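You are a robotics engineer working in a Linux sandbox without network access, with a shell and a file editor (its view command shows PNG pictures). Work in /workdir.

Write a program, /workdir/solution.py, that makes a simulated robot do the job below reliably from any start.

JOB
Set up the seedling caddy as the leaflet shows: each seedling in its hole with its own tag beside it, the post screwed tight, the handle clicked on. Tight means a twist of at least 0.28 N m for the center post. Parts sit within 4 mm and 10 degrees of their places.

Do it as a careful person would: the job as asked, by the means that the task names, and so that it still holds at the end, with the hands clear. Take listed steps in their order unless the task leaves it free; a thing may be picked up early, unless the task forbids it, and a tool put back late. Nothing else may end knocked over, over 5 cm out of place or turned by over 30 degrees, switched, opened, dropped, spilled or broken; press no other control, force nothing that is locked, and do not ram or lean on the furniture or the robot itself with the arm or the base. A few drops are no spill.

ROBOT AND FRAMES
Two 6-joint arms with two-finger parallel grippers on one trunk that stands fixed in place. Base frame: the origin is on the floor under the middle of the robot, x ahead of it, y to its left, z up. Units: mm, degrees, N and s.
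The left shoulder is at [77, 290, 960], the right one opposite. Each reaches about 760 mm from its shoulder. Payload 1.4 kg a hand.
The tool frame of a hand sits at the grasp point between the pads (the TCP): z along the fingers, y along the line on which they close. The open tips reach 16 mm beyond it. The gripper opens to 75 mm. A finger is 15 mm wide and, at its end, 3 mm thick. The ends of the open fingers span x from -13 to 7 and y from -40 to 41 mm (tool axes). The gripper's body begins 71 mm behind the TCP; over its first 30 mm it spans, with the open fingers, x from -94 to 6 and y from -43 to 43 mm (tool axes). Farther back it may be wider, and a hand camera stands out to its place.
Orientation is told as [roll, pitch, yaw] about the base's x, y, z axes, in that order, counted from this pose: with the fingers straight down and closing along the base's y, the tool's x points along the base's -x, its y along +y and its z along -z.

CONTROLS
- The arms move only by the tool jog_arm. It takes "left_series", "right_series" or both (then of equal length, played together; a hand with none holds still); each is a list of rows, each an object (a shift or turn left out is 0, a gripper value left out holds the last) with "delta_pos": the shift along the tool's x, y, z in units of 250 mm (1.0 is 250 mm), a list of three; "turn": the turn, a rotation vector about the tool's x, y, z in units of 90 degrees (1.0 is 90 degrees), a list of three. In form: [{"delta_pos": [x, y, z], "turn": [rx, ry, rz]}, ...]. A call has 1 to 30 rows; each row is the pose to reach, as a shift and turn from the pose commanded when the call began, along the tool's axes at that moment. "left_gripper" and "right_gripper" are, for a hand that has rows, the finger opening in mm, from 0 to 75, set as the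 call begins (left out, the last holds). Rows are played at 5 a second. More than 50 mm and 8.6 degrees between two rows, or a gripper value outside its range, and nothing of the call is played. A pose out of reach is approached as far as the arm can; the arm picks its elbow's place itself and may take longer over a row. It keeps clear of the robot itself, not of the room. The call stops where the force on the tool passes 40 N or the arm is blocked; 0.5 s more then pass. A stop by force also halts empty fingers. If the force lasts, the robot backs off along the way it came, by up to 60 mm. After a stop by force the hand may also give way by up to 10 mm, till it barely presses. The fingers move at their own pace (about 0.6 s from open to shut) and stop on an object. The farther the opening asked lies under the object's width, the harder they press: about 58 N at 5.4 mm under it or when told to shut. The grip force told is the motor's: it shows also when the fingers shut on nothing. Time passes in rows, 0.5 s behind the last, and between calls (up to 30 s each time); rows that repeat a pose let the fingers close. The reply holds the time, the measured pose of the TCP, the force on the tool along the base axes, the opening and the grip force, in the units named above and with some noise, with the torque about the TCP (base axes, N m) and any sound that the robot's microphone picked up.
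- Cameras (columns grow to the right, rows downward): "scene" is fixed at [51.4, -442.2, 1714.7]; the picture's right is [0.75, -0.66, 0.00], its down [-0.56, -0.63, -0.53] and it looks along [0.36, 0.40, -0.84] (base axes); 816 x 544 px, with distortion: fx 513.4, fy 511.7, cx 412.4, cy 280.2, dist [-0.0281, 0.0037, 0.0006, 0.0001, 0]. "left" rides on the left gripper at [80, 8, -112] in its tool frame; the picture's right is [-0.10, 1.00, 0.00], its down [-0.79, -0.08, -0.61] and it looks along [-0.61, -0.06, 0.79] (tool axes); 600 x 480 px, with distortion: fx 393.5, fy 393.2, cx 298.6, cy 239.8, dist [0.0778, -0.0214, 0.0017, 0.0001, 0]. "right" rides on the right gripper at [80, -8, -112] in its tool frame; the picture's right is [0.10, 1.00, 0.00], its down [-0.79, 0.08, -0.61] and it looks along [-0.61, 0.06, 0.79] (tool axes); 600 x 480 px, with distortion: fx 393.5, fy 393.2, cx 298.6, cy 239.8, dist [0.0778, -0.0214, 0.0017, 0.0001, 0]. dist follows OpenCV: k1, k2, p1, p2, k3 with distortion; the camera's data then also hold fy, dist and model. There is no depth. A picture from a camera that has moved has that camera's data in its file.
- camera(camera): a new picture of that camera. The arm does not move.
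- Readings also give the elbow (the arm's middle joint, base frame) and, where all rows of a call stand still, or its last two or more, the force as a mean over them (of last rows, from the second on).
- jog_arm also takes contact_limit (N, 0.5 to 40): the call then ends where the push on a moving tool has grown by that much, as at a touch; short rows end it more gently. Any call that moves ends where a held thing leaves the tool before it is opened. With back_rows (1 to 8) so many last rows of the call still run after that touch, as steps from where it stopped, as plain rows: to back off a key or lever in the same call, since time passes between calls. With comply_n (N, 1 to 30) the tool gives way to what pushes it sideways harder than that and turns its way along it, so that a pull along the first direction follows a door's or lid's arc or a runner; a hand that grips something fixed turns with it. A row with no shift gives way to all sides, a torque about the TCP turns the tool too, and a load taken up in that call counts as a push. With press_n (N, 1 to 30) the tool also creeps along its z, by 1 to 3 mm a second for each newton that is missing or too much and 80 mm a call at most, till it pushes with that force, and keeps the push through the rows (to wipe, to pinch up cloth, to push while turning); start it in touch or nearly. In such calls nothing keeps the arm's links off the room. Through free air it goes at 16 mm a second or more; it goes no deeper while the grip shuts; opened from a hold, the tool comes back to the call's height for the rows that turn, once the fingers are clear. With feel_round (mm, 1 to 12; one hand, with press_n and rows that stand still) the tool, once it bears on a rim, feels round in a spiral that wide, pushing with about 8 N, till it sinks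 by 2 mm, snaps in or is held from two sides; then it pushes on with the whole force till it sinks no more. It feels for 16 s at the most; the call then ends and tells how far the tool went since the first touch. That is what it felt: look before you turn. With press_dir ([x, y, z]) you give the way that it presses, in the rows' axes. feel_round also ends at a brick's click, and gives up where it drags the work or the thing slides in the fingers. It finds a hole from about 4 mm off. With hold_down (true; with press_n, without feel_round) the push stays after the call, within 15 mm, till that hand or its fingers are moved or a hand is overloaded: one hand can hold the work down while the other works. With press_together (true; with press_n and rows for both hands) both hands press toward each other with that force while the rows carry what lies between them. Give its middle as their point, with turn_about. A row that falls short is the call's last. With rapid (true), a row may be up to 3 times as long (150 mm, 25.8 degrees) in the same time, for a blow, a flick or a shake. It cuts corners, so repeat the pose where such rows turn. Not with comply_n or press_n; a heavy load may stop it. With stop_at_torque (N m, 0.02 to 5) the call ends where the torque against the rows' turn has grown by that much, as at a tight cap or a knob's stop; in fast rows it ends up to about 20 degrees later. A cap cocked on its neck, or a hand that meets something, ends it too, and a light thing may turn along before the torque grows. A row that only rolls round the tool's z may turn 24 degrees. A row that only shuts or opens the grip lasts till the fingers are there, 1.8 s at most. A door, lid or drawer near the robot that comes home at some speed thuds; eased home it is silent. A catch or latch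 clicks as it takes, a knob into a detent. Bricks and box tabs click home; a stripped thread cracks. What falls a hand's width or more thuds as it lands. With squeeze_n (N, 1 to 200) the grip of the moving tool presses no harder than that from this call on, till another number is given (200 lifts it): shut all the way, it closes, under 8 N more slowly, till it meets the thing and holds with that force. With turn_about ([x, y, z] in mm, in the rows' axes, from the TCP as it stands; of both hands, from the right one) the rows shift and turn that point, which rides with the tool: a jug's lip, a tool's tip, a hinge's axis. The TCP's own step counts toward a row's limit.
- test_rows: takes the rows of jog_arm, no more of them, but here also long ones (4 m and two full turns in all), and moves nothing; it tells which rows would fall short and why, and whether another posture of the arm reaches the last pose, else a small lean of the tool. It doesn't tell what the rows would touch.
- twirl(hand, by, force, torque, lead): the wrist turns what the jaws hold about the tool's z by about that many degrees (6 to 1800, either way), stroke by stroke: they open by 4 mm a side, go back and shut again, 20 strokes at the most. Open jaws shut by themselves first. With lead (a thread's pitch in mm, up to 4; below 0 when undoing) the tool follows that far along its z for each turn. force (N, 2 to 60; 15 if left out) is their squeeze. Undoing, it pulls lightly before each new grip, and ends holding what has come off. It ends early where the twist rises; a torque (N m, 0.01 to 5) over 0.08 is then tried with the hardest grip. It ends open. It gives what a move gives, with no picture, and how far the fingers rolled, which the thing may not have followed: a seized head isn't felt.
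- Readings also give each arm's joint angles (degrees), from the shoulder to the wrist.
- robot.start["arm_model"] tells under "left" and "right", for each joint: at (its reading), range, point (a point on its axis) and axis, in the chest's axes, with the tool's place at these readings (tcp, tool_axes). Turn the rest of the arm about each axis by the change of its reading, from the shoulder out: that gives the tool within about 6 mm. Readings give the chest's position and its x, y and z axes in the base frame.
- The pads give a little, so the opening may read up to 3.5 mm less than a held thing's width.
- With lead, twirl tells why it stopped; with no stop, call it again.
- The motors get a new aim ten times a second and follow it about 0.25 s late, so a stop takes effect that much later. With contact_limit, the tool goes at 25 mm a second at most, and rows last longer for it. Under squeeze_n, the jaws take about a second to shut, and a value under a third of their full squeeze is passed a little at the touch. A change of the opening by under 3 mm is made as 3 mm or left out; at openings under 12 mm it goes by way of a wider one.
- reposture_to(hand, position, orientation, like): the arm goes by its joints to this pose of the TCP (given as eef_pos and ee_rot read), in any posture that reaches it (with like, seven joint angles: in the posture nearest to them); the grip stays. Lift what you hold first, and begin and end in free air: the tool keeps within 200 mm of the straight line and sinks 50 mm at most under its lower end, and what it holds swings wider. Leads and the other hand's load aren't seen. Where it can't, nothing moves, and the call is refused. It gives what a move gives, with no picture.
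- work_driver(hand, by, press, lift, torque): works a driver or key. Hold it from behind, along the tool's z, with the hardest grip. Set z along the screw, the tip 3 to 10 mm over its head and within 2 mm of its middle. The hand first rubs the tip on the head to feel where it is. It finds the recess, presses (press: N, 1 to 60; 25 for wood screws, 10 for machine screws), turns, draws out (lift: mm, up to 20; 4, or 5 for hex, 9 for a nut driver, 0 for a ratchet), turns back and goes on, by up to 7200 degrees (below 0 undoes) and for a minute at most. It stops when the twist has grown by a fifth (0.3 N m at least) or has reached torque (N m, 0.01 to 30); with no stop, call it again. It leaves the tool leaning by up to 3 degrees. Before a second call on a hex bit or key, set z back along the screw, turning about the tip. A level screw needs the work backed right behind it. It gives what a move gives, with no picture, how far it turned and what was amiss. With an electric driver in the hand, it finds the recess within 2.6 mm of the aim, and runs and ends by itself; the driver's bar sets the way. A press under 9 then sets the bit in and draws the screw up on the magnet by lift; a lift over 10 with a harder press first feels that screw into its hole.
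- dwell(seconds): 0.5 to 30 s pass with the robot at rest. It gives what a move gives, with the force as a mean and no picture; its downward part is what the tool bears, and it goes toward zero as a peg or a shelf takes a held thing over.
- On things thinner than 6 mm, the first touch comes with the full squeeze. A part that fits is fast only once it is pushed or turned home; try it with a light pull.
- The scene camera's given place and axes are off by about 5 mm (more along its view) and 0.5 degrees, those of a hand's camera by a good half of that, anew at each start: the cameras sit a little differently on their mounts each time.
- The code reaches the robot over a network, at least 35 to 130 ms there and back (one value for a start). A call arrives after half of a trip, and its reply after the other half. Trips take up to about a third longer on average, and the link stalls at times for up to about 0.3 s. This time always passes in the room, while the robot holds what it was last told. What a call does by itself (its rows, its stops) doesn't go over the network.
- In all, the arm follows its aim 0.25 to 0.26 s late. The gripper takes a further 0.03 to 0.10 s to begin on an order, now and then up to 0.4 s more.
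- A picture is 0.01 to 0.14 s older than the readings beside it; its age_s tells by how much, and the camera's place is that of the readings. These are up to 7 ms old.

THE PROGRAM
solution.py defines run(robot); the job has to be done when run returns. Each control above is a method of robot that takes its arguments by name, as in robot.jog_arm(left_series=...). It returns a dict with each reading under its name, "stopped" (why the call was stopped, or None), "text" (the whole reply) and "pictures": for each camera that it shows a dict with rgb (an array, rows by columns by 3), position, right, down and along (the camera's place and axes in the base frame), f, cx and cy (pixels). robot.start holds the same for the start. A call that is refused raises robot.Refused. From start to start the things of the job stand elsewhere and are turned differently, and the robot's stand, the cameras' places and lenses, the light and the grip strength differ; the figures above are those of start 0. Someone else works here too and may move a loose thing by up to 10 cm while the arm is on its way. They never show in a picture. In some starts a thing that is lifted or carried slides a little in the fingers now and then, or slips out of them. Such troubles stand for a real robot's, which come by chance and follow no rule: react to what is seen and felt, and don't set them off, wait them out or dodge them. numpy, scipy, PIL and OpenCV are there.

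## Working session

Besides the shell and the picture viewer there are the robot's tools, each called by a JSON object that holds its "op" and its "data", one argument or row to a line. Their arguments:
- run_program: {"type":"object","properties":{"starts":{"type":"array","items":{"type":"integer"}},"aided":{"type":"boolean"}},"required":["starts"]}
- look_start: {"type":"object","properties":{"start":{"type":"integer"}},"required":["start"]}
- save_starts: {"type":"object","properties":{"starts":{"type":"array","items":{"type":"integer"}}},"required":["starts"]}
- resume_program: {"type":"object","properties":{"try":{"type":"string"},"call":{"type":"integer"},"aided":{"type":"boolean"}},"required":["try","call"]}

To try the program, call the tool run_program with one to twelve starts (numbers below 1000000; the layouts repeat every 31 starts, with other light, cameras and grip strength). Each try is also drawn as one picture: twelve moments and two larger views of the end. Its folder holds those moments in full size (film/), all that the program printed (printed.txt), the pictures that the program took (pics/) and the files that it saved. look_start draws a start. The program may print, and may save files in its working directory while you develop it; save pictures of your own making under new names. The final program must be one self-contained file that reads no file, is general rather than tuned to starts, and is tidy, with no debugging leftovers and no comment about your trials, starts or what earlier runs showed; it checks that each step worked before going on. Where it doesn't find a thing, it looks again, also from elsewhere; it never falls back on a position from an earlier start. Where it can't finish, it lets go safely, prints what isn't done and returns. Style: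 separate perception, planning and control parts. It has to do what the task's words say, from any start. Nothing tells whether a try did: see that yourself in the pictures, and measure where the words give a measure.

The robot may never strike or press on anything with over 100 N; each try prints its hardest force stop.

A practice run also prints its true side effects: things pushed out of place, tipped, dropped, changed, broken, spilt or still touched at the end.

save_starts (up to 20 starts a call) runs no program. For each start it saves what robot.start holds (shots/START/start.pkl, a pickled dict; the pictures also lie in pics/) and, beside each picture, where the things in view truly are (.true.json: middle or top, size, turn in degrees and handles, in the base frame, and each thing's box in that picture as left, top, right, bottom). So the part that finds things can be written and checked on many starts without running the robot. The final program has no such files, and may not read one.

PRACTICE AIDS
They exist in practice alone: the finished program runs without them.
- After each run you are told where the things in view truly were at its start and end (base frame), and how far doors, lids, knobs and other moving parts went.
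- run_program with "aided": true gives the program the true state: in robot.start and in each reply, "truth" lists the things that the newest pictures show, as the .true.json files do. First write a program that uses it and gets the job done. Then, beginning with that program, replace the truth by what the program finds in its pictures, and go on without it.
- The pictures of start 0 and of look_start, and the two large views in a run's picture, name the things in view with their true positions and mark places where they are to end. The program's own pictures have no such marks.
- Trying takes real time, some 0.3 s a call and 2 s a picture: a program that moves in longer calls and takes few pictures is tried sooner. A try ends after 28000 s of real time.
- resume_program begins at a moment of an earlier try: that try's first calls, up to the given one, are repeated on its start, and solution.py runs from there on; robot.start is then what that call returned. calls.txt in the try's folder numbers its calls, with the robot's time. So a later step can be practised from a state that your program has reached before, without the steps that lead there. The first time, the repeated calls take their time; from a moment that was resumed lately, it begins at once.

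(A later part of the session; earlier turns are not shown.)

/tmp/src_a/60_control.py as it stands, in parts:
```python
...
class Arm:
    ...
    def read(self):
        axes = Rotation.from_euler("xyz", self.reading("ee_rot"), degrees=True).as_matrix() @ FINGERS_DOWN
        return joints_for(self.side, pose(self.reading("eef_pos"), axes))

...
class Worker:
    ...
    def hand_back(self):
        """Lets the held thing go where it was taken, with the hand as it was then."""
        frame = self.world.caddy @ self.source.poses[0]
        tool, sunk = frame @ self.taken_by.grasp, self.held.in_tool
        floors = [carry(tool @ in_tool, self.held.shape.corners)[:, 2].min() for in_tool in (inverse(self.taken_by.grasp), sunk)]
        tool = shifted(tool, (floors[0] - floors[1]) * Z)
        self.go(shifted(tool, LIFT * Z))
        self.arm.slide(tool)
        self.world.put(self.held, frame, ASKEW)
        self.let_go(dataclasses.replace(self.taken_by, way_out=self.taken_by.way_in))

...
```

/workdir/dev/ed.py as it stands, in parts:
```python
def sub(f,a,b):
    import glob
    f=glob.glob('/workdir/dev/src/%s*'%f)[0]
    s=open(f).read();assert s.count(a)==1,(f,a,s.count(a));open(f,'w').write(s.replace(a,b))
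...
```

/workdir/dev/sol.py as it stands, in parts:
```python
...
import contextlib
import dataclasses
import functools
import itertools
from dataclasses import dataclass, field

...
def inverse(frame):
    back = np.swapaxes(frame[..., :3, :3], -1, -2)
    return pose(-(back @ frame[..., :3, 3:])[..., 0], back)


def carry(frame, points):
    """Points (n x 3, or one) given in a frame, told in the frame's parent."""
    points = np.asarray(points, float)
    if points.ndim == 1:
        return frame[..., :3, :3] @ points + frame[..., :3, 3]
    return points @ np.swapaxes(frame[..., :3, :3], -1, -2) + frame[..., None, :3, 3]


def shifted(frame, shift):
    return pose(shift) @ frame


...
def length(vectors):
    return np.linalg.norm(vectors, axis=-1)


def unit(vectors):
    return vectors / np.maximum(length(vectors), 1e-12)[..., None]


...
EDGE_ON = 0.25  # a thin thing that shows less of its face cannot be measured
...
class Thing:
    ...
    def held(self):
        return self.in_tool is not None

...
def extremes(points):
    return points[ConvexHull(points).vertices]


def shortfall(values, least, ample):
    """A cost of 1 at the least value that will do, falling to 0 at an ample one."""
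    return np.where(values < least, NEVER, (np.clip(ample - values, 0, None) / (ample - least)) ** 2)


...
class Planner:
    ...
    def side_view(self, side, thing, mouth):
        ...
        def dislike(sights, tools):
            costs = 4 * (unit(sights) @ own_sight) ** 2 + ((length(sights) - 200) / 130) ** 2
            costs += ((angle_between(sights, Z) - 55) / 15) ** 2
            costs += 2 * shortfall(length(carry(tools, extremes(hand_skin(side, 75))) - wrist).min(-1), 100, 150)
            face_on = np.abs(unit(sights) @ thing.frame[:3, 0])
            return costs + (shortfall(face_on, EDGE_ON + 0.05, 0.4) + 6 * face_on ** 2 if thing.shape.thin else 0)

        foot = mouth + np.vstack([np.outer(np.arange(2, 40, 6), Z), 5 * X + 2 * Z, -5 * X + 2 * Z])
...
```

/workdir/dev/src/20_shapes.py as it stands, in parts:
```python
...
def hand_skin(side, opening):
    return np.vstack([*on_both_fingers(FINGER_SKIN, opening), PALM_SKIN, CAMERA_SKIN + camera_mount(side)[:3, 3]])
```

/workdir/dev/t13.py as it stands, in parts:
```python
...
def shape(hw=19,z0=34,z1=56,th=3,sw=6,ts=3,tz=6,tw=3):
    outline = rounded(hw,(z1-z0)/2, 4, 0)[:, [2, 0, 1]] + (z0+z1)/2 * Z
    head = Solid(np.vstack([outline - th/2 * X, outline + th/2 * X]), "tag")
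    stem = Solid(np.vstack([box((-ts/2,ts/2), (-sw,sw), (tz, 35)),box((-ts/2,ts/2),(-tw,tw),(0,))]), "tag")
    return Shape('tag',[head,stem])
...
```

```bash
cd /workdir/dev; cat src/40_perc* src/45_cal*
```

```text
# ---------------------------------------------------------------------------------------------------
# Perception: colours give a thing's rough pose, its edges the exact one
# ---------------------------------------------------------------------------------------------------

RAIL_ROW = 368
EDGE_NOISE, COMMON_NOISE = 0.9, 0.7
EDGE_ON = 0.25  # a thin thing that shows less of its face cannot be measured
THINNING = 0.5  # pixels by which blur eats into a dark, vivid thing


def step_up(values, edge, width=0.08):
    return np.clip(0.5 + (values - edge) / (2 * width), 0, 1)


def colour_share(colour, rgb):
    """How much (0 to 1) pixels look like a colour, whatever the light."""
    if colour == "tag":
        return np.maximum.reduce([colour_share(name, rgb) for name in TAG.kind_colours])
    if colour == "leaf":
        return np.maximum.reduce([colour_share(name, rgb) for name in CUP.kind_colours])
    if colour == "vivid":
        return np.maximum.reduce([colour_share(name, rgb) for name in ("tag", "leaf", "red")])
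    red, green, blue = np.moveaxis(np.log(np.maximum(rgb, 0) + 6), -1, 0)
    over_red, over_green = green - red, blue - green
    if colour == "green":
        return step_up(over_red, 0.11, 0.06) * step_up(-over_green, 0.05)
    if colour == "sage":
        return step_up(over_red, 0.11, 0.06) * step_up(-over_green, 0.05) * step_up(over_green, -0.72)
    if colour == "lime":
        return step_up(over_red, -0.02, 0.04) * step_up(-over_green, 0.72)
    if colour == "yellow":
        return step_up(over_red, -0.55) * step_up(-over_red, 0.02, 0.04) * step_up(-over_green, 0.95, 0.15)
    if colour == "blue":
        return step_up(over_red + over_green, -0.05, 0.3) * step_up(over_green, -0.25) * step_up(-red, -5.1) * step_up(over_red, -0.15)
    if colour == "purple":
        return step_up(-over_red, 0.27) * step_up(over_green, -0.08)
    return step_up(-over_red, 0.72) * step_up(-over_green, -0.1)


def is_edge_of(colour, inner, outer):
    """Whether the colours just inside and just outside suit an edge of a face of this colour."""
    if colour == "pale":
        return (inner[..., 2] > 1.07 * outer[..., 2] + 2) & (colour_share("vivid", inner) < 0.5)
    if colour == "shaded":
        return length(inner - outer) > 0.08 * length(inner) + 3
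    if colour == "finger":
        return (outer.sum(-1) > 1.3 * inner.sum(-1)) & (inner.max(-1) < 125)
    if colour == "rim":
        return (inner[..., 1] > 1.07 * outer[..., 1]) & (colour_share("green", inner) > 0.5)
    if colour == "dusky":
        return is_edge_of("green", inner, outer) | is_edge_of("finger", inner, outer)
    if colour == "steel":
        return is_edge_of("green", outer, inner)
    if colour == "green":
        inside, outside = ((side[..., 1] + 6) / (np.maximum(side[..., 0], 0) + 6) for side in (inner, outer))
        return (inside > 1.02) & (inside > 1.12 * outside) & (outside < 1.15)
    if colour == "red":
        inside, outside = ((side[..., 0] + 6) / (np.maximum(side[..., 1], 0) + 6) for side in (inner, outer))
        return (inside > 1.45) & (inside > 1.25 * outside) & (outside < 1.7)
    inside = colour_share(colour, inner)
    return (inside > 0.45) & (colour_share(colour, outer) < inside - 0.4)


class View:
    """A hand camera's picture without its distortion, and the pose from which it was taken."""

    def __init__(self, picture):
        self.lens = np.array([[picture["f"], 0, picture["cx"]], [0, picture["fy"], picture["cy"]], [0, 0, 1]])
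        self.size = np.array(picture["rgb"].shape[1::-1])
        columns, rows = cv2.initUndistortRectifyMap(self.lens, np.array(picture["dist"], float), None, self.lens,
                                                    tuple(self.size), cv2.CV_32FC1)
        flat = cv2.remap(picture["rgb"].astype(np.float32), columns, rows, cv2.INTER_LANCZOS4,
                         borderMode=cv2.BORDER_REPLICATE)
        self.rgb = cv2.GaussianBlur(flat, (0, 0), 0.7)
        self.free = (columns > 2) & (columns < self.size[0] - 3) & (rows > 2) & (rows < RAIL_ROW)
        self.free[[0, 1, -1]] = self.free[:, [0, 1, -2, -1]] = False
        self.frame = np.eye(4)
        self.shares = {}

    @property
    def eye(self):
        return self.frame[:3, 3]

    def rays(self, points):
        return (points - self.eye) @ (self.frame[:3, :3] @ self.lens.T)

    def pixels(self, points):
        rays = self.rays(points)
        return np.where(rays[..., 2:] > 10, rays[..., :2] / np.maximum(rays[..., 2:], 10), -1e4)

    def pick(self, image, pixels):
        cells = np.clip(pixels + 0.5, 0, self.size - 1).astype(np.int32)
        return image[cells[..., 1], cells[..., 0]]

    def shows(self, points):
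        return self.pick(self.free, self.pixels(points))

    def covered(self, point_sets, margin=0):
        """The pixels within the outlines of convex sets of points."""
        mask = np.zeros(self.free.shape, np.uint8)
        for points in point_sets:
            pixels = self.pixels(points[self.rays(points)[:, 2] > 10])
            if len(pixels) > 2:
                cv2.fillConvexPoly(mask, cv2.convexHull(np.round(pixels * 8).astype(np.int32)), 1, shift=3)
        return cv2.dilate(mask, np.ones((2 * margin + 1,) * 2)) > 0

    def hide_fingers(self, tool, opening):
        self.free &= ~self.covered([carry(tool, corners) for solid in FINGER
                                    for corners in on_both_fingers(solid.corners, opening)], 3)

    def contrast(self):
        """The log of each pixel's blue against that of its surroundings."""
        blue, free = np.log(np.maximum(self.rgb[..., 2], 0) + 10), self.free.astype(np.float32)
        around = cv2.blur(cv2.blur(blue * free, (51, 51)), (51, 51))
        return blue - around / np.maximum(cv2.blur(cv2.blur(free, (51, 51)), (51, 51)), 1e-3)

    def share(self, colour):
        if colour not in self.shares:
            if colour == "any":
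                share = np.ones(self.free.shape)
            elif colour == "pale":
                share = step_up(self.contrast(), 0.02, 0.12) * (1 - self.share("vivid"))
            elif colour == "soil":
                share = step_up(-cv2.medianBlur(self.contrast(), 5), 0.2, 0.12)
                share = np.where(self.share("vivid") > 0.5, 0.4, share)
            else:
                share = colour_share(colour, self.rgb)
            self.shares[colour] = share.astype(np.float32)
        return self.shares[colour]


def blocked(eye, points, placed, beyond=False):
    """Which points lie behind one of the placed solids; with beyond, also those in front of one."""
    hit = np.zeros(len(points), bool)
    ways, distances = unit(points - eye), length(points - eye)
    for solid, frame in placed:
        near = np.flatnonzero(~hit & (length(np.cross(ways, carry(frame, solid.centre) - eye)) < solid.radius))
        if not near.size:
            continue
        heights = solid.planes[:, :3] @ carry(inverse(frame), eye) + solid.planes[:, 3] + (-0.6 if beyond else 0.3)
        rates = ways[near] @ frame[:3, :3] @ solid.planes[:, :3].T
        crossings = -heights / np.where(np.abs(rates) < 1e-9, 1e-9, rates)
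        enters = np.where(rates < 0, crossings, 0).max(1)
        leaves = np.where(rates >= 0, crossings, np.inf).min(1)
        hit[near] = (enters < leaves) & (beyond | (enters < distances[near] - 1))
    return hit


def perpendicular(vectors):
    return unit(np.stack([vectors[..., 1], -vectors[..., 0]], -1))


def outline_of(view, corners, spacing):
    """Points on the outline of a convex solid, and the outline's normals in the picture."""
    pixels = view.pixels(corners)
    if pixels.min() < -3000:
        return np.zeros((0, 3)), np.zeros((0, 2))
    order = cv2.convexHull(pixels.astype(np.float32), returnPoints=False)[:, 0]
    following = np.roll(order, -1)
    steps = pixels[following] - pixels[order]
    marks = np.concatenate([[0], np.cumsum(length(steps))])
    along = np.arange(spacing / 2, marks[-1], spacing)
    index = np.searchsorted(marks, along) - 1
    shares = ((along - marks[index]) / length(steps[index]))[:, None]
    return corners[order[index]] * (1 - shares) + corners[following[index]] * shares, perpendicular(steps[index])


def creases_of(view, creases, frame, own):
    """Points on the edges of a thing's level faces that it does not hide itself, and their normals."""
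    points, ways, up = carry(frame, creases[:, :3]), creases[:, 3:6] @ frame[:3, :3].T, frame[:3, 2]
    toward, pixels = unit(view.eye - points), view.pixels(points)
    normals = perpendicular(view.pixels(points + 0.1 * np.cross(up, ways)) - pixels)
    normals *= np.sign(np.sum(normals * (view.pixels(points + 0.1 * ways) - pixels), 1))[:, None]
    counts = (toward @ up > 0.2) & ((creases[:, 6] == 0) | (np.sum(toward * ways, 1) * creases[:, 6] > 0.03) & (up[2] > 0.6))
    counts &= ~blocked(view.eye, points + 0.3 * up, own)
    return points[counts], normals[counts]


def edges_of(view, shape, frame, placed):
    """The edges of a thing that should be in sight: points, their normals in the picture, and their colours."""
    own = [(solid, frame) for solid in shape.solids if not solid.soft]
    parts = [(*creases_of(view, creases, frame, own), colour) for colour, creases in shape.creases.items()]
    to_eye = view.eye - carry(frame, shape.centre)
    in_hand = length(to_eye) < 175
    from_above = angle_between(to_eye, Z) < 60 and not in_hand
    slim = shape.thin and abs(frame[:3, 0] @ unit(to_eye)) < 0.6
    for solid in shape.solids:
        shaded = solid.colour == "pale" and frame[2, 2] > 0.6
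        if solid.colour and not solid.soft and not (shaded and from_above):
            points, normals = outline_of(view, carry(frame, solid.corners), 2.5 if slim else 4.0)
            alike = [pair for pair in own + placed if pair[0] is not solid and solid.blends_with(pair[0])]
            free = ~blocked(view.eye, points, alike, beyond=True)
            colour = "shaded" if shaded else "dusky" if in_hand and shape is POST else solid.colour
            parts.append((points[free], normals[free], colour))
    points, normals = (np.vstack([part[column] for part in parts]) for column in (0, 1))
    colours = np.repeat([part[2] for part in parts], [len(part[0]) for part in parts])
    pixels = view.pixels(points)
    seen = view.pick(view.free, pixels + normals) & view.pick(view.free, pixels - 2 * normals)
    seen &= (colours != "pale") | (view.pick(view.share("vivid"), pixels - 2 * normals) < 0.5)
    if shape.thin:
        seen &= abs(frame[:3, 0] @ unit(to_eye)) > EDGE_ON
    seen[seen] = ~blocked(view.eye, points[seen], placed)
    return points[seen], normals[seen], colours[seen]


def finger_edges(view, tool, opening):
    counts = (14, 10, 1, 4, 16)
    runs = [np.linspace(start, end, count + 2)[1:-1] for start, end, count in zip(FINGER_EDGE, FINGER_EDGE[1:], counts)]
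    ahead = np.vstack(runs) + 0.01 * np.repeat(np.diff(FINGER_EDGE, axis=0), counts, 0)
    points, ahead = (carry(tool, on_both_fingers(row, opening).reshape(-1, 3)) for row in (np.vstack(runs), ahead))
    normals = perpendicular(view.pixels(ahead) - view.pixels(points)) * np.repeat([-1, 1], sum(counts))[:, None]
    seen = view.shows(points)
    return points[seen], normals[seen], np.full(seen.sum(), "finger")


def nearest_edges(view, pixels, normals, reach, colours):
    """How far along each normal a suitable edge lies, and whether there is one."""
    offsets = np.arange(-np.ceil(reach.max()) - 2.5, np.ceil(reach.max()) + 2.6, 0.5)
    lines = pixels[:, None] + offsets[:, None] * normals[:, None]
    profiles = sum(cv2.remap(view.rgb, (lines + aside * perpendicular(normals)[:, None]).astype(np.float32), None,
                             cv2.INTER_LINEAR, borderMode=cv2.BORDER_REPLICATE) for aside in (-1.2, 0, 1.2)) / 3
    inner, outer, offsets = profiles[:, 3:-5], profiles[:, 5:-3], offsets[5:-5]
    # The cross product of two colours is blind to shadows.
    by_brightness = np.isin(colours, ("pale", "shaded", "rim", "finger"))[:, None]
    slopes = np.where(by_brightness, length(inner - outer), length(np.cross(inner, outer)) / 25)
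    before, here, after = slopes[:, :-2], slopes[:, 1:-1], slopes[:, 2:]
    suitable = (here >= before) & (here > after) & (here > 2.5) & (np.abs(offsets) <= reach[:, None])
    suitable &= view.pick(view.free, lines[:, 5:-5])
    for colour in set(colours):
        peaks = suitable & (colours == colour)[:, None]
        suitable[peaks] = is_edge_of(colour, profiles[:, 1:-9][peaks], profiles[:, 9:-1][peaks])
    merits = suitable * np.sqrt(here) * np.exp(-0.5 * (offsets / (0.8 * reach[:, None] + 0.01)) ** 2)
    best = (np.arange(len(pixels)), merits.argmax(1))
    between = 0.25 * (before - after)[best] / np.minimum((before - 2 * here + after)[best], -1e-6)
    return offsets[best[1]] + np.clip(between, -0.25, 0.25), suitable[best]


@dataclass
class Fit:
    """A pose from edges, what the picture alone tells of it, and how many edge points were in sight and agreed."""
    frame: np.ndarray
    spread: np.ndarray
    information: np.ndarray
    pull: np.ndarray
    seen: int
    agreed: int

    @property
    def quality(self):
        return self.agreed / max(self.seen, 1)

    @property
    def merit(self):
        return self.agreed * self.quality

    @property
    def holds(self):
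        return self.agreed >= 16 and self.quality > 0.6 or self.agreed >= 10 and self.quality > 0.85


def fit_edges(view, edges, expected, spread, start, widest):
    """Moves a pose, within its expected spread, till the edges that `edges` gives for it meet those of the picture."""
    frame, stiffness = expected if start is None else start, np.linalg.inv(spread)
    fit = Fit(expected, spread, np.zeros((6, 6)), np.zeros(6), 0, 0)
    for limit in [*np.geomspace(widest, 2, int(2.5 * np.log(widest))), 2]:
        points, normals, colours = edges(frame)
        if len(points) < 8:
            break
        pixels, arms = view.pixels(points), points - frame[:3, 3]
        slopes = np.column_stack([np.sum((view.pixels(points + 0.1 * way) - pixels) * normals, 1) * 10
                                  for way in (X, Y, Z)])
        slopes = np.hstack([slopes, np.radians(np.cross(arms, slopes))])
        reach = np.clip(3 * np.sqrt(np.einsum("ni,ij,nj->n", slopes, spread, slopes)), 2, limit)
        reach[colours == "rim"] *= limit < 7
        offsets, found = nearest_edges(view, pixels, normals, reach, colours)
        offsets += THINNING * np.isin(colours, ("tag", "red"))
        drift, move, gaps = change_between(expected, frame), np.zeros(6), offsets
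        for scale in (limit / 2, limit / 3, max(limit / 5, 0.6)):
            weights = found / (1 + (gaps / scale) ** 2) / max(EDGE_NOISE, scale / 2) ** 2
            # All edges may lie a little too far in or out together, which must not be taken for nearness.
            shares = weights / (weights.sum() + COMMON_NOISE ** -2)
            weighted = (slopes - shares @ slopes) * weights[:, None]
            information, pull = weighted.T @ slopes, weighted.T @ offsets
            move = np.linalg.solve(information + stiffness, pull - stiffness @ drift)
            gaps = offsets - slopes @ move
            gaps -= np.clip(shares @ gaps, -COMMON_NOISE, COMMON_NOISE)
        frame = nudged(frame, move)
        fit = Fit(frame, np.linalg.inv(information + stiffness), information, pull - information @ move, len(points),
                  int(np.sum(found & (np.abs(gaps) < 1.2))))
    return fit


def fit_shape(view, shape, placed, expected, spread, start=None, squash=np.eye(4)):
    return fit_edges(view, lambda frame: edges_of(view, shape, frame @ squash, placed), expected, spread, start,
                     {TRAY: 50, PLATE: 24}.get(shape, 12))


class Matcher:
    """Scores many poses of a shape by the colours at the places where its patches would show."""

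    def __init__(self, view, explained=()):
        self.view, self.maps = view, {}
        self.open = view.free & ~view.covered(explained, 2)

    def votes(self, colour, points):
        if colour not in self.maps:
            self.maps[colour] = cv2.blur((2 * self.view.share(colour) - 1) * self.open, (3, 3))
        return self.view.pick(self.maps[colour], self.view.pixels(points))

    def score(self, patches, frames):
        """From -1 to 1; what is out of sight counts nothing."""
        total, weight = 0.0, 0.0
        for patch in patches:
            points = carry(frames, patch.spots[:, :3])
            normals = patch.spots[:, 3:] @ np.swapaxes(frames[:, :3, :3], 1, 2)
            facing = np.sum(normals * unit(self.view.eye - frames[:, None, :3, 3]), -1)
            areas = np.maximum(facing, 0) + ~patch.spots[:, 3:].any(1)
            parts = [(patch.sign, points, areas)]
            if patch.rimmed:
                margin = 0.018 * length(self.view.eye - frames[:, None, :3, 3])[..., None]
                parts.append((-1, points + margin * normals, np.maximum(0.35 - np.abs(facing), 0)))
            for sign, places, shares in parts:
                mean = np.sum(self.votes(patch.colour, places) * shares, 1) / np.maximum(shares.sum(1), 0.5)
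                total, weight = total + sign * patch.weight * mean, weight + patch.weight
        return total / weight

    def climb(self, patches, frame, spread, rounds=6):
        """The best pose near a first guess, and its score."""
        random, root = np.random.default_rng(1), np.linalg.cholesky(spread)
        for scale in np.geomspace(1, 0.15, rounds):
            changes = np.vstack([np.zeros(6), scale * random.normal(size=(90, 6)) @ root.T])
            scores = self.score(patches, nudged(frame, changes))
            frame = nudged(frame, changes[np.argsort(-scores)[:5]].mean(0))
        return frame, self.score(patches, frame[None])[0]

    def search(self, shape, rest, places, count):
        """The best poses of a shape that rests on one of the places, well apart from each other."""
        round_from_above = rest.tilt == 0 and shape.period == 0
        yaws = np.zeros(1) if round_from_above else np.arange(0, 360 if rest.tilt else shape.period, 12.0)
        poses = shape.resting(rest.tilt, yaws)
        keys = carry(poses, np.array(rest.key, float))
        places = places[self.votes(rest.key_colour, places + keys[0, 2] * Z) > 0.2]
        if not len(places):
            return []
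        poses[:, :2, 3] -= keys[:, :2]
        frames = (pose(places)[:, None] @ poses).reshape(-1, 4, 4)
        sparse = [Patch(p.colour, p.spots[::max(1, len(p.spots) // 60)], p.weight, p.sign, p.rimmed) for p in rest.patches]
        scores = np.concatenate([self.score(sparse, frames[i:i + 2000]) for i in range(0, len(frames), 2000)])
        found, middles = [], carry(frames, shape.centre)
        while len(found) < count and scores.max() > 0.12:
            best = scores.argmax()
            found.append(self.climb(rest.patches, frames[best], spread_of((4, 4, 2), (2, 2, 7))))
            scores[(length(middles - middles[best]) < 0.7 * shape.radius) & (frames[:, :3, 2] @ frames[best, :3, 2] > 0)] = -1
        return found


def kind_votes(view, shape, frame, placed):
    """How much of each kind's colour shows on a tag or a plant."""
    points = carry(frame, shape.kind_spots)
    points = points[view.shows(points) & ~blocked(view.eye, points, placed)]
    votes = np.array([view.pick(view.share(colour), view.pixels(points)).sum() for colour in shape.kind_colours])
    return votes / len(shape.kind_spots)


@dataclass
class Stance:
    """An arm's joints as read and as commanded, and its opening."""
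    side: int
    read: np.ndarray
    command: np.ndarray
    opening: float


class Calibration:
    """A Kalman filter over what the readings leave open.

    For each arm it holds the joints' offsets and their sag, the pose of the shoulder, the camera's seat, and a small
    rest that fades as the hand moves on. The poses of the landmarks follow: bench, tray and plate.
    """
    PLAY = np.array([0.15, 0.01, 0.005, 0.03, 0.06, 0.03])
    ARM_MEAN = [0] * 6 + [0, 1.4, 0.3, 4.9, 7, 0] + [0, 0, -3.8, 0, -1, 0] + [0] * 12
    ARM_SPREAD = ([1, 1, 1, 3, 2, 2.5] + [0.01, 0.3, 0.2, 0.6, 1, 0.01] + [13, 4, 4, 0.15, 0.2, 0.01]
                  + [2.5, 2.5, 3, 0.2, 0.2, 0.2] + [0.35] * 3 + [0.08] * 3)
    OFFSET, SAG, SHOULDER, SEAT, REST = np.split(np.arange(30), 5)
    LANDMARKS = dict(zip((BENCH, TRAY, PLATE), np.split(np.arange(60, 78), 3)))
    FIT_SPREAD = spread_of(0.15, 0.06)

    def __init__(self):
        self.state = np.array(2 * self.ARM_MEAN + [0] * 18, float)
        self.spread = np.diag(np.square(2 * self.ARM_SPREAD + [1] * 18))
        self.origins = {}
        self.last_place = {1: np.zeros(3), -1: np.zeros(3)}

    def part(self, side, which, state=None):
        return (self.state if state is None else state)[..., which + 30 * (side < 0)]

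    def stand(self, side, state=None):
        """How the whole arm is displaced."""
        return nudged(pose(shoulder(side)), self.part(side, self.SHOULDER, state)) @ pose(-shoulder(side))

    def joint_errors(self, side, joints, lag=0.0, state=None):
        """True joint angles less their readings; lag is the reading less the command."""
        levers = joint_torques(side, joints, carry(tool_at(side, joints), np.array([-44.0, 0, -110])), -Z)
        sag = self.part(side, self.SAG, state) * levers
        return self.part(side, self.OFFSET, state) + sag + self.PLAY * np.tanh(lag / 0.15) + 0.04 * lag

    def tool(self, stance, state=None):
        joints = stance.read + self.joint_errors(stance.side, stance.read, stance.read - stance.command, state)
        return nudged(self.stand(stance.side, state) @ tool_at(stance.side, joints), self.part(stance.side, self.REST, state))

    def camera(self, stance, state=None):
        return self.tool(stance, state) @ nudged(camera_mount(stance.side), self.part(stance.side, self.SEAT, state))

    def readings_for(self, side, frames):
        """What the joints must read for the tool to be truly at these poses."""
        joints = joints_for(side, inverse(self.stand(side)) @ nudged(frames, -self.part(side, self.REST)))
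        return joints - self.joint_errors(side, joints - self.part(side, self.OFFSET))

    def landmark(self, shape, state=None):
        return nudged(self.origins[shape], (self.state if state is None else state)[..., self.LANDMARKS[shape]])

    def place_landmark(self, shape, frame, spread):
        """Forgets where a landmark was, and begins anew from this pose."""
        index = self.LANDMARKS[shape]
        self.origins[shape] = frame
        self.state[index] = self.spread[index] = self.spread[:, index] = 0
        self.spread[np.ix_(index, index)] = spread

    def copy_landmark(self, source, copy):
        old, new = self.LANDMARKS[source], self.LANDMARKS[copy]
        self.origins[copy], self.state[new] = self.origins[source], self.state[old]
        self.spread[new] = self.spread[old]
        self.spread[:, new] = self.spread[:, old]

    def loosen(self, shape, spread):
        """Allows for a landmark having been pushed."""
        self.spread[np.ix_(self.LANDMARKS[shape], self.LANDMARKS[shape])] += spread

    def arrive(self, stance):
        """Lets the rest fade by how far the hand has come since its last picture."""
        place = tool_at(stance.side, stance.read)[:3, 3]
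        kept = np.exp(-(length(place - self.last_place[stance.side]) + 10) / 150)
        self.last_place[stance.side] = place
        rest = self.REST + 30 * (stance.side < 0)
        fade = np.ones(len(self.state))
        fade[rest] = kept
        self.state, self.spread = self.state * fade, self.spread * np.outer(fade, fade)
        self.spread[np.ix_(rest, rest)] += (1 - kept ** 2) * np.diag(np.square(self.ARM_SPREAD[-6:]))

    def appearance(self, view, stance, landmark, state):
        """Where a landmark would seem to be from the view's assumed pose, and how that changes with the state."""
        states = state + 0.01 * np.vstack([np.zeros(len(state)), np.eye(len(state))])
        frames = view.frame @ inverse(self.camera(stance, states)) @ landmark(states)
        return frames[0], change_between(frames[0], frames[1:]).T / 0.01

    def expect(self, view, stance, landmark):
        """A landmark's pose and its spread, as the view should show it. Landmark maps a state to a pose."""
        frame, slopes = self.appearance(view, stance, landmark, self.state)
        return frame, slopes @ self.spread @ slopes.T + self.FIT_SPREAD

    def absorb(self, view, stance, landmark, fit):
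        """Takes in a landmark's fit, and corrects the view's pose."""
        softening = np.linalg.inv(np.eye(6) + fit.information @ self.FIT_SPREAD)
        information, pull, state = softening @ fit.information, softening @ fit.pull, self.state
        for _ in range(3):
            frame, slopes = self.appearance(view, stance, landmark, state)
            gap = change_between(fit.frame, frame) + slopes @ (self.state - state)
            gain = self.spread @ slopes.T @ np.linalg.inv(np.eye(6) + information @ slopes @ self.spread @ slopes.T)
            state = self.state + gain @ (pull - information @ gap)
        spread = self.spread - gain @ information @ slopes @ self.spread
        self.state, self.spread = state, (spread + spread.T) / 2
        view.frame = self.camera(stance)
```

```bash
cd /workdir/dev; cat src/47_world*; cat ed.py
```

```text
STOCK = {TRAY: 1, PLATE: 1, POST: 1, HANDLE: 1, CUP: 6, TAG: 6}
PUSHED = spread_of((5, 5, 2), (3, 3, 5))
SHOVED = spread_of((5, 5, 0.2), (0.05, 0.05, 3))
GRIPPED = spread_of((1.3, 0.5, 1.3), (1.5, 2.5, 1.5))
SLIDE, PIVOT = 7.0, 15.0
PINCH, PAD_GIVE = 8 * Z, 0.8


@dataclass(eq=False)
class Thing:
    """A part of the caddy.

    While it is held, in_tool is its pose in the hand. Taken is that pose as the fingers shut on it, gripped as the
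    last slide left it, and sighted as the hand's own camera last showed it.
    """
    shape: Shape
    frame: np.ndarray
    spread: np.ndarray
    votes: np.ndarray = field(default_factory=lambda: np.zeros(3))
    last_seen: int = 0
    doubted: bool = False
    settled: bool = False
    in_tool: np.ndarray = None
    taken: np.ndarray = None
    gripped: np.ndarray = None
    sighted: np.ndarray = None

    @property
    def kind(self):
        return KINDS[self.votes.argmax()] if self.votes.max() > 2 * np.sort(self.votes)[1] + 0.15 else None

    @property
    def name(self):
        return f"{self.kind} {self.shape.name}" if self.kind else self.shape.name

    @property
    def middle(self):
        return carry(self.frame, self.shape.centre)

    @property
    def tilt(self):
        return angle_between(self.frame[:3, 2], Z)

    @property
    def rest(self):
        return min(self.shape.rests, key=lambda rest: abs(rest.tilt - self.tilt))

    @property
    def held(self):
        return self.in_tool is not None

    @property
    def is_landmark(self):
        return self.shape in Calibration.LANDMARKS and not self.held


class World:
    """What the pictures have shown so far."""

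    def __init__(self):
        self.calibration = Calibration()
        self.things = []
        self.covered = False
        self.bystander, self.bystander_solids = None, []
        self.pictures = 0
        self.finger_fits = {1: 0, -1: 0}
        self.landmark_fits = {1: 0, -1: 0}

    def all(self, shape):
        return [thing for thing in self.things if thing.shape is shape]

    def one(self, shape):
        return next(iter(self.all(shape)), None)

    def lacks(self, shape):
        return sum(thing.held or not thing.doubted for thing in self.all(shape)) < STOCK[shape]

    def just_saw(self, thing):
        """Whether the last picture showed the thing, or the caddy on which it has its place."""
        return self.pictures in (thing.last_seen, thing.settled and self.base.last_seen)

    @property
    def base(self):
        """The thing by which the caddy is seen: the tray, or the plate once that covers it."""
        return self.one(PLATE if self.covered else TRAY)

    @property
    def bench(self):
        """The bench's frame: level, where the tray stood at first."""
        frame = self.calibration.landmark(BENCH)
        return pose((*frame[:2, 3], BOARD_TOP), rot(Z, wrapped(heading(frame[:3, 0]), 180)))

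    @property
    def caddy(self):
        """The frame of the berths, which is the tray's."""
        frame = self.base.frame @ pose(-PLATE_SEAT * self.covered * Z)
        return frame @ pose(axes=rot(Z, 180 * (frame[0, 0] < 0)))

    def over_caddy(self, points):
        return np.all(np.abs(carry(inverse(self.caddy), points)[..., :2]) < (98, 122), -1)

    def anchor(self, thing):
        """The landmark with which a thing moves."""
        if self.covered and self.over_caddy(thing.middle):
            return PLATE
        return thing.shape if thing.is_landmark else BENCH

    def riders(self):
        return [thing for thing in self.things if self.anchor(thing) is self.base.shape and not thing.held]

    def solids(self, without=()):
        placed = [(solid, thing.frame) for thing in self.things if thing not in without for solid in thing.shape.solids]
        if self.base:
            bench = self.bench
            placed += [(solid, bench) for solid in BENCH.solids]
        return placed + [(solid, np.eye(4)) for solid in TRUNK.solids] + self.bystander_solids

    def stand_by(self, stance):
        """Notes an arm that stands still over the bench while the other one moves and looks; None if there is none."""
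        self.bystander, self.bystander_solids = stance, []
        if stance:
            self.bystander_solids = arm_solids(stance.side, stance.read, self.calibration.tool(stance), stance.opening)

    def supports(self, shape):
        """Places all over the bench at which a thing could lie."""
        spacing = max(4.0, shape.radius / 14)
        x, y = grid(np.arange(-280, 230, spacing), np.arange(-620, 560, spacing))
        heights = np.where((np.abs(x + 20) < 175) & (np.abs(y) < 430), 0, TABLE_TOP - BOARD_TOP)
        places = carry(self.bench, np.column_stack([x, y, heights]))
        places[self.over_caddy(places), 2] = BOARD_TOP + (PLATE_SEAT if self.covered else TRAY_FLOOR)
        if shape is CUP:
            holes = carry(self.caddy, [(*at, 0) for at in LEAFLET])
            places[length((places[:, None] - holes)[..., :2]).min(1) < 12, 2] = BOARD_TOP + TRAY_FLOOR
        return places

    def put(self, thing, frame, spread):
        """Notes that a thing should now rest at this pose. It is doubted till a picture bears that out."""
        thing.frame, thing.spread, thing.in_tool, thing.doubted, thing.settled = frame, spread, None, True, False
        if thing.is_landmark:
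            self.calibration.place_landmark(thing.shape, frame, spread)
            if BENCH not in self.calibration.origins:
                self.calibration.copy_landmark(TRAY, BENCH)

    def cover(self):
        """Notes that the plate lies level on the tray."""
        plate, self.covered = self.one(PLATE), True
        height = self.one(TRAY).frame[2, 3] + PLATE_SEAT
        plate.frame = pose((*plate.frame[:2, 3], height), rot(Z, heading(plate.frame[:3, 0])))
        self.calibration.place_landmark(PLATE, plate.frame, spread_of((1, 1, 0.2), (0.05, 0.05, 0.3)))

    def touch_caddy(self, shift):
        """Allows for the caddy having slid by about so much."""
        self.calibration.loosen(self.base.shape, spread_of((shift, shift, 0.05), (0.02, 0.02, shift / 2)))

    def move_caddy(self, change):
        for thing in self.riders():
            thing.frame = change @ thing.frame
        self.calibration.place_landmark(self.base.shape, self.base.frame, SHOVED)


class Observer:
    """Takes one picture into the world: follows what is known, doubts what has gone, searches for what is missing."""

    def __init__(self, world, view, stance):
        self.world, self.calibration, self.view, self.stance = world, world.calibration, view, stance
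        self.holder = world.bystander or stance
        self.surprised = False

    def observe(self):
        world, side = self.world, self.stance.side
        world.pictures += 1
        self.calibration.arrive(self.stance)
        self.view.frame = self.calibration.camera(self.stance)
        self.carry_along()
        if world.finger_fits[side] < 3 and self.stance.opening > 70:
            self.fit_fingers()
        self.view.hide_fingers(self.calibration.tool(self.stance), self.stance.opening)
        if world.base:
            self.follow_caddy()
        else:
            x, y = grid(np.arange(300, 700, 14), np.arange(-250, 400, 14))
            self.search(TRAY, np.column_stack([x, y, np.full(len(x), BOARD_TOP)]))
        loose = [shape for shape in STOCK if shape is not TRAY and not (shape is PLATE and world.covered)]
        for shape in loose:
            for thing in world.all(shape):
                self.follow(thing)
        for shape in loose:
            if world.lacks(shape) and world.landmark_fits[side] >= 2:
                self.search(shape, world.supports(shape))

    def carry_along(self):
        for thing in self.world.things:
            if thing.held:
                thing.frame = self.calibration.tool(self.holder) @ thing.in_tool
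        self.world.stand_by(self.world.bystander)

    def fit_fingers(self):
        landmark = functools.partial(self.calibration.tool, self.stance)
        fit = fit_edges(self.view, lambda tool: finger_edges(self.view, tool, self.stance.opening),
                        *self.calibration.expect(self.view, self.stance, landmark), None, 30)
        if fit.quality > 0.6:
            self.calibration.absorb(self.view, self.stance, landmark, fit)
            self.world.finger_fits[self.stance.side] += 1

    def matcher(self, thing=None):
        """A matcher that is blind to the leaflet and to the other things, but for the caddy's base."""
        world = self.world
        others = [other for other in world.things
                  if other is not thing and not other.doubted and not (other.is_landmark and world.covered)]
        covers = [carry(other.frame, solid.corners) for other in others for solid in other.shape.solids]
        if world.base:
            covers.append(carry(world.bench, LEAFLET_FACE))
        return Matcher(self.view, covers)

    def vagueness(self, thing):
        """The spread that the calibration leaves in where a resting thing shows."""
        anchor, landmark = self.world.anchor(thing), self.calibration.landmark
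        if anchor not in self.calibration.origins:
            return self.calibration.expect(self.view, self.stance, lambda states: thing.frame)[1]
        on_anchor = inverse(landmark(anchor)) @ thing.frame
        return self.calibration.expect(self.view, self.stance, lambda states: landmark(anchor, states) @ on_anchor)[1]

    def measure(self, thing, disturbed=False):
        """Fits a thing's edges where it should be, or farther around if it may have been disturbed."""
        if thing.held:
            return self.measure_held(thing, disturbed)
        spread = self.vagueness(thing) + (not thing.is_landmark) * thing.spread
        if not disturbed or thing is self.world.base:
            return self.best_fit(thing, thing.frame, spread + disturbed * SHOVED)
        spread += PUSHED
        by_colour = self.matcher(thing).climb(thing.rest.patches, thing.frame, spread)[0]
        fits = [self.best_fit(thing, thing.frame, spread, [None, by_colour])]
        if thing.shape is PLATE:
            # Most of the plate's edges also match when it is taken to be one row of holes off.
            fits += [self.best_fit(thing, fits[0].frame @ pose(rows * HOLE_PITCH * Y), spread) for rows in (-1, 1)]
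        return max(fits, key=lambda fit: fit.merit)

    def measure_held(self, thing, disturbed):
        """A held thing can slide up or down and pivot between the pads, and a cup is squeezed oval."""
        holder, shape, from_aside = self.holder, thing.shape, self.holder is not self.stance
        tool, gripped = self.calibration.tool(holder), thing.sighted if from_aside else thing.gripped
        spread, starts, squash = GRIPPED.copy(), [None], np.eye(4)
        if disturbed:
            ways = np.array([[*tool[2, :3] * (SLIDE, 0, SLIDE), 0, 0, 0], [0, 0, 0, 0, PIVOT, 0],
                             [0, 0, 0, *shape.roll * gripped[:3, 1]]])
            spread += ways.T @ ways
            steps = np.column_stack(grid([-1, 0], np.linspace(-2, 2, 7), [-2, 0, 2] if shape.roll else [0]))
            starts = [tool @ thing.taken, *tool @ nudged(pose(PINCH), steps @ ways) @ pose(-PINCH) @ gripped]
        if shape.yields:
            across, along = gripped[1, :3], np.cross(gripped[1, :3], Z)
            dent = 1 - (holder.opening + PAD_GIVE) / shape.width
            squash[:3, :3] += dent * (np.outer(along, along) / 4 - np.outer(across, across))
        lever = np.eye(6)
        lever[:3, 3:] = np.radians(np.cross(np.eye(3), gripped[:3, 3] - PINCH)).T
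        lever = np.kron(np.eye(2), tool[:3, :3]) @ lever
        spread = lever @ spread @ lever.T
        if from_aside:
            spread += self.calibration.expect(self.view, self.stance,
                                              lambda states: self.calibration.tool(holder, states) @ gripped)[1]
        return self.best_fit(thing, tool @ gripped, spread, starts, squash)

    def best_fit(self, thing, expected, spread, starts=(None,), squash=np.eye(4)):
        placed = self.world.solids([thing])
        return max((fit_shape(self.view, thing.shape, placed, expected, spread, start, squash) for start in starts),
                   key=lambda fit: fit.merit)

    def follow(self, thing):
        """Returns whether the picture speaks against the thing being where it should be."""
        fit = self.measure(thing)
        loose_plate = thing.shape is PLATE and not self.world.covered
        if fit.quality < (0.8 if thing.held or loose_plate else 0.7) and fit.seen >= (90 if thing.is_landmark else 20):
            wider = self.measure(thing, disturbed=True)
            foreshortened = thing.held and thing.shape.needs_spotter and self.holder is self.stance
            better = wider.quality > fit.quality + 0.35 or not foreshortened
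            if wider.holds and wider.agreed > 1.15 * fit.agreed + 3 and better:
                fit = wider
                if thing.held:
                    thing.gripped = thing.sighted = inverse(self.calibration.tool(self.holder)) @ fit.frame
                elif loose_plate:
                    self.world.put(thing, fit.frame, PUSHED)
                elif thing.is_landmark:
                    self.calibration.loosen(thing.shape, SHOVED)
        if fit.holds:
            self.accept(thing, fit)
        gone = fit.seen >= (70 if thing.is_landmark else 25) and fit.quality < 0.45
        if gone and not thing.settled and not thing.doubted:
            thing.doubted = self.surprised = True
        return gone

    def follow_caddy(self):
        """Follows the caddy's base, and searches round its old place if it has gone."""
        world, base, plate = self.world, self.world.base, self.world.one(PLATE)
        hidden = plate not in (None, base) and not plate.held and length((plate.frame - base.frame)[:2, 3]) < 10
        if hidden or not self.follow(base):
            return
        base.doubted = True
        floor = carry(base.frame, base.shape.corners)[:, 2].min()
        x, y = grid(np.arange(-130, 131, 10), np.arange(-130, 131, 10))
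        places = np.column_stack([x, y, 0 * x]) + (*base.frame[:2, 3], floor)
        for frame, _ in Matcher(self.view).search(base.shape, base.rest, places, 2):
            yaw = wrapped(heading(frame[:3, 0]) - heading(base.frame[:3, 0]), 180)
            change = nudged(base.frame, (*(frame - base.frame)[:2, 3], 0, 0, 0, yaw)) @ inverse(base.frame)
            placed = [(solid, change @ thing.frame) for thing in world.riders() if thing is not base
                      for solid in thing.shape.solids]
            fit = fit_shape(self.view, base.shape, placed, change @ base.frame, SHOVED + self.vagueness(base))
            if fit.quality > 0.7 and fit.agreed > 80:
                world.move_caddy(change)
                self.accept(base, fit)
                return

    def accept(self, thing, fit):
        thing.last_seen, thing.doubted = self.world.pictures, False
        if thing.is_landmark:
            self.recalibrate(thing.shape, fit)
        elif thing.held:
            thing.frame, thing.in_tool = fit.frame, inverse(self.calibration.tool(self.holder)) @ fit.frame
            if self.holder is self.stance:
                thing.sighted = thing.in_tool
        else:
            loose = fit.spread + self.vagueness(thing) + spread_of(1.5, 1.5)
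            thing.frame = fit.frame
            thing.spread = np.linalg.inv(np.linalg.inv(loose) + np.linalg.inv(thing.rest.spread))
        if thing.shape.kind_colours:
            thing.votes = thing.votes + kind_votes(self.view, thing.shape, thing.frame, self.world.solids([thing]))

    def recalibrate(self, shape, fit):
        """Takes a landmark's fit into the calibration. Each thing keeps its pose against its anchor."""
        world, landmark = self.world, self.calibration.landmark
        anchors = [world.anchor(thing) for thing in world.things]
        on_anchors = [inverse(landmark(anchor)) @ thing.frame for thing, anchor in zip(world.things, anchors)]
        self.calibration.absorb(self.view, self.stance, functools.partial(landmark, shape), fit)
        world.landmark_fits[self.stance.side] += fit.agreed > 80
        for thing, anchor, on_anchor in zip(world.things, anchors, on_anchors):
            thing.frame = landmark(anchor) @ on_anchor
        self.carry_along()

    def search(self, shape, places):
        world = self.world
        for rest in shape.rests:
            for frame, score in self.matcher().search(shape, rest, places, STOCK[shape] + 3):
                if score > 0.3 and world.lacks(shape) and self.matcher().score(rest.patches, frame[None])[0] > 0.3:
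                    middle = carry(frame, shape.centre)
                    support = places[length((places - middle)[:, :2]).argmin(), 2]
                    laid = shape.resting(rest.tilt, heading(-frame[:3, 2] if rest.tilt else frame[:3, 0]))
                    self.consider(Thing(shape, shifted(laid, (*middle[:2], support)), rest.spread), frame)

    def consider(self, thing, start):
        """Lets a find join the world if its edges bear it out. It takes the place of a doubted thing."""
        world, shape = self.world, thing.shape
        doubted = [other for other in world.all(shape) if other.doubted and not other.held]
        spread = thing.spread + self.vagueness(thing)
        fit = fit_shape(self.view, shape, world.solids(doubted), thing.frame, spread, start)
        votes = kind_votes(self.view, shape, fit.frame, []) if shape.kind_colours else np.ones(1)
        gaps = {other: length(other.middle - carry(fit.frame, shape.centre)) for other in world.all(shape)}
        twice = any(gap < 25 for other, gap in gaps.items() if other not in doubted)
        if fit.quality < 0.78 or fit.agreed <= max(20, 0.7 * shape.radius) or votes.max() < 0.15 or twice:
            return
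        same = [other for other in doubted if gaps[other] < 25]
        akin = [other for other in doubted if other.kind in (None, KINDS[votes.argmax()])]
        if same or len(gaps) == STOCK[shape]:
            if not same + akin:
                return
            world.things.remove(min(same or akin, key=gaps.get))
        world.things.append(thing)
        world.put(thing, thing.frame, thing.spread)
        self.accept(thing, fit)
def sub(f,a,b):
    import glob
    f=glob.glob('/workdir/dev/src/%s*'%f)[0]
    s=open(f).read();assert s.count(a)==1,(f,a,s.count(a));open(f,'w').write(s.replace(a,b))
def between(f,a,b,new):
    import glob
    f=glob.glob('/workdir/dev/src/%s*'%f)[0]
    s=open(f).read();assert s.count(a)==1,(f,a,s.count(a));i=s.index(a);j=s.index(b,i+1) if b else len(s);open(f,'w').write(s[:i]+new+s[j:])
```

```bash
cd /workdir/dev; cp -r src src_v7; cat > p8.py <<'EOF'
from ed import *
import re
# dev prints out
s=open('src/60_control.py').read()
s=''.join(l for l in s.splitlines(True) if not re.match(r'\s+(print\("     |tell\()',l))
open('src/60_control.py','w').write(s)
sub('60','''        tool, sunk = frame @ self.taken_by.grasp, self.held.in_tool
        floors = [carry(tool @ in_tool, self.held.shape.corners)[:, 2].min() for in_tool in (inverse(self.taken_by.grasp), sunk)]
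        tool = shifted(tool, (floors[0] - floors[1]) * Z)
''','''        tool, corners = frame @ self.taken_by.grasp, self.held.shape.corners
        slid_down = carry(frame, corners)[:, 2].min() - carry(tool @ self.held.in_tool, corners)[:, 2].min()
        tool = shifted(tool, slid_down * Z)
''')
sub('60','dataclasses.replace(','replace(')
sub('10','import dataclasses\n','')
sub('10','from dataclasses import dataclass, field','from dataclasses import dataclass, field, replace')
# spotter keep-off only where the hand is high over the caddy's middle
sub('50','''            costs += 2 * shortfall(length(carry(tools, extremes(hand_skin(side, 75))) - wrist).min(-1), 100, 150)
            face_on = np.abs(unit(sights) @ thing.frame[:3, 0])
            return costs + (shortfall(face_on, EDGE_ON + 0.05, 0.4) + 6 * face_on ** 2 if thing.shape.thin else 0)
''','''            if thing.shape.thin:
                face_on = np.abs(unit(sights) @ thing.frame[:3, 0])
                return costs + shortfall(face_on, EDGE_ON + 0.05, 0.4) + 6 * face_on ** 2
            return costs + 2 * shortfall(length(carry(tools, extremes(hand_skin(side, 75))) - wrist).min(-1), 100, 150)
''')
# a loose plate's better fit is taken on merit
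sub('47','''            better = wider.quality > fit.quality + 0.35 or not foreshortened
            if wider.holds and wider.agreed > 1.15 * fit.agreed + 3 and better:
''','''            better = wider.merit > 1.25 * fit.merit if loose_plate else wider.agreed > 1.15 * fit.agreed + 3
            if wider.holds and better and (wider.quality > fit.quality + 0.35 or not foreshortened):
''')
EOF
PYTHONPATH=. python3 p8.py; grep -n "print\|tell(" src/*.py; awk 'length>120{print FILENAME": "FNR": "length}' src/*.py | wc -l; grep -l Traceback ../runs/*/printed.txt | head
```

```text
src/70_job.py:174:                print(f"Trouble: {trouble}")
src/70_job.py:192:        print("Not done: " + "; ".join(name for name, _ in left) if left else "The caddy is set up.")
24
../runs/008_start1/printed.txt
../runs/013_start4/printed.txt
../runs/017_start4/printed.txt
../runs/024_start4/printed.txt
../runs/026_start2/printed.txt
../runs/033_start100/printed.txt
../runs/033_start103/printed.txt
../runs/033_start105/printed.txt
../runs/033_start107/printed.txt
../runs/033_start109/printed.txt
```

```bash
cd /workdir/dev; awk 'length>120{print FILENAME":"FNR":"$0}' src/*.py; which black autopep8 pyflakes flake8 pylint 2>/dev/null; python3 -c "import pyflakes" ; python3 --version
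```

```text
src/20_shapes.py:225:    rests = [Rest(0, standing, (0, 0, 45), "soil", spread_of((8, 8, 0.5), 0.7)), Rest(80, lying, (0, 0, 74), "leaf", ASKEW)]
src/20_shapes.py:227:    return Shape("seedling", [body, lip, plant], rests, {"pale": np.vstack(creases)}, period=0, grasps=grasps, width=50.4, gap=6.0,
src/20_shapes.py:228:                 squeeze=5.0, yields=True, leeway=3.0, pecks_per_look=1, kind_colours=("lime", "sage", "purple"), kind_spots=leaves)
src/20_shapes.py:236:    rests = [Rest(tilt, [painted([head, stem], 3.5)], (0, 0, 45), "tag", spread_of((8, 8, 1), (2.5, 2.5, 8)), False) for tilt in (0, 90)]
src/20_shapes.py:242:    return Shape("tag", [head, stem], rests, grasps=grasps, spare_grasps=(shallow,), width=38.0, gap=6.0, squeeze=25.0, thin=True, needs_spotter=True, astray=(3.3, 6), lean=13.0,
src/20_shapes.py:255:    return Shape("post", solids, rests, period=0, grasps=grasps, spare_grasps=spares, width=25.5, needs_spotter=True, astray=(7, 7))
src/20_shapes.py:266:    return Shape("handle", [bar, socket], rests, grasps=grasps, spare_grasps=spares, width=18.0, gap=6.0, needs_spotter=True, astray=(9, 9), snug=True, roll=10.0)
src/40_perception.py:36:        return step_up(over_red + over_green, -0.05, 0.3) * step_up(over_green, -0.25) * step_up(-red, -5.1) * step_up(over_red, -0.15)
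src/40_perception.py:176:    counts = (toward @ up > 0.2) & ((creases[:, 6] == 0) | (np.sum(toward * ways, 1) * creases[:, 6] > 0.03) & (up[2] > 0.6))
src/40_perception.py:349:        sparse = [Patch(p.colour, p.spots[::max(1, len(p.spots) // 60)], p.weight, p.sign, p.rimmed) for p in rest.patches]
src/40_perception.py:355:            scores[(length(middles - middles[best]) < 0.7 * shape.radius) & (frames[:, :3, 2] @ frames[best, :3, 2] > 0)] = -1
src/45_calibration.py:47:        return nudged(self.stand(stance.side, state) @ tool_at(stance.side, joints), self.part(stance.side, self.REST, state))
src/50_planning.py:31:            close = np.all((points[chosen] > self.low[index] - enough) & (points[chosen] < self.high[index] + enough), -1)
src/50_planning.py:86:    across, down = np.degrees(np.arctan2(seen[..., 0], seen[..., 2])), np.degrees(np.arctan2(seen[..., 1], seen[..., 2]))
src/50_planning.py:121:POST_LOOSE, POST_BERTH = (Berth.upright(POST, (POST_SEAT + rise) * Z, STUD_TIP - POST_SEAT - rise) for rise in (THREAD, 0))
src/50_planning.py:122:HANDLE_LOOSE, HANDLE_BERTH = (Berth.upright(HANDLE, (POST_SEAT + POST_SHOULDER + rise) * Z, POST_TOP - POST_SHOULDER - rise)
src/50_planning.py:162:        costs[usable] += 3 * shortfall(self.planner.room(self.side, lines(tools[usable], Z, (0, self.rise))).min(-1), 3, 20)
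src/50_planning.py:180:        costs = 4 * shortfall(gaps.min(1), 1.5, 9) + shortfall(gaps[:, -1], 4, 12) + shortfall(own.min(1), self.least_gap, 4)
src/50_planning.py:198:        self.stations = [Station(planner, side, thing, self.opening, max(LIFT, berth.depth + HOVER)) for side in SIDES.values()]
src/50_planning.py:264:        return free + [Berth(shape, inverse(caddy) @ bench @ shifted(shape.resting(rest.tilt, np.arange(0, 360, 30.0)), place))
src/50_planning.py:296:        """Corners of a clear way between two sets of joint readings, raised as little as will do; None if there is none."""
src/50_planning.py:302:            corners = np.array([start, *np.clip(raised, np.minimum(raised, LOWEST + 3), np.maximum([start, end], HIGHEST - 3)), end])
src/60_control.py:66:            options[f"{self.hand}_series"] = [{"delta_pos": (step[:3, 3] / 250).tolist(), "turn": (turn_of(step) / 90).tolist()}
src/60_control.py:312:        self.source = Berth(thing.shape, (inverse(self.world.caddy) @ thing.frame)[None], HOLDER_TOP * (thing.shape is TAG))
Python 3.13.15Traceback (most recent call last):
  File "<string>", line 1, in <module>
    import pyflakes
ModuleNotFoundError: No module named 'pyflakes'
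```

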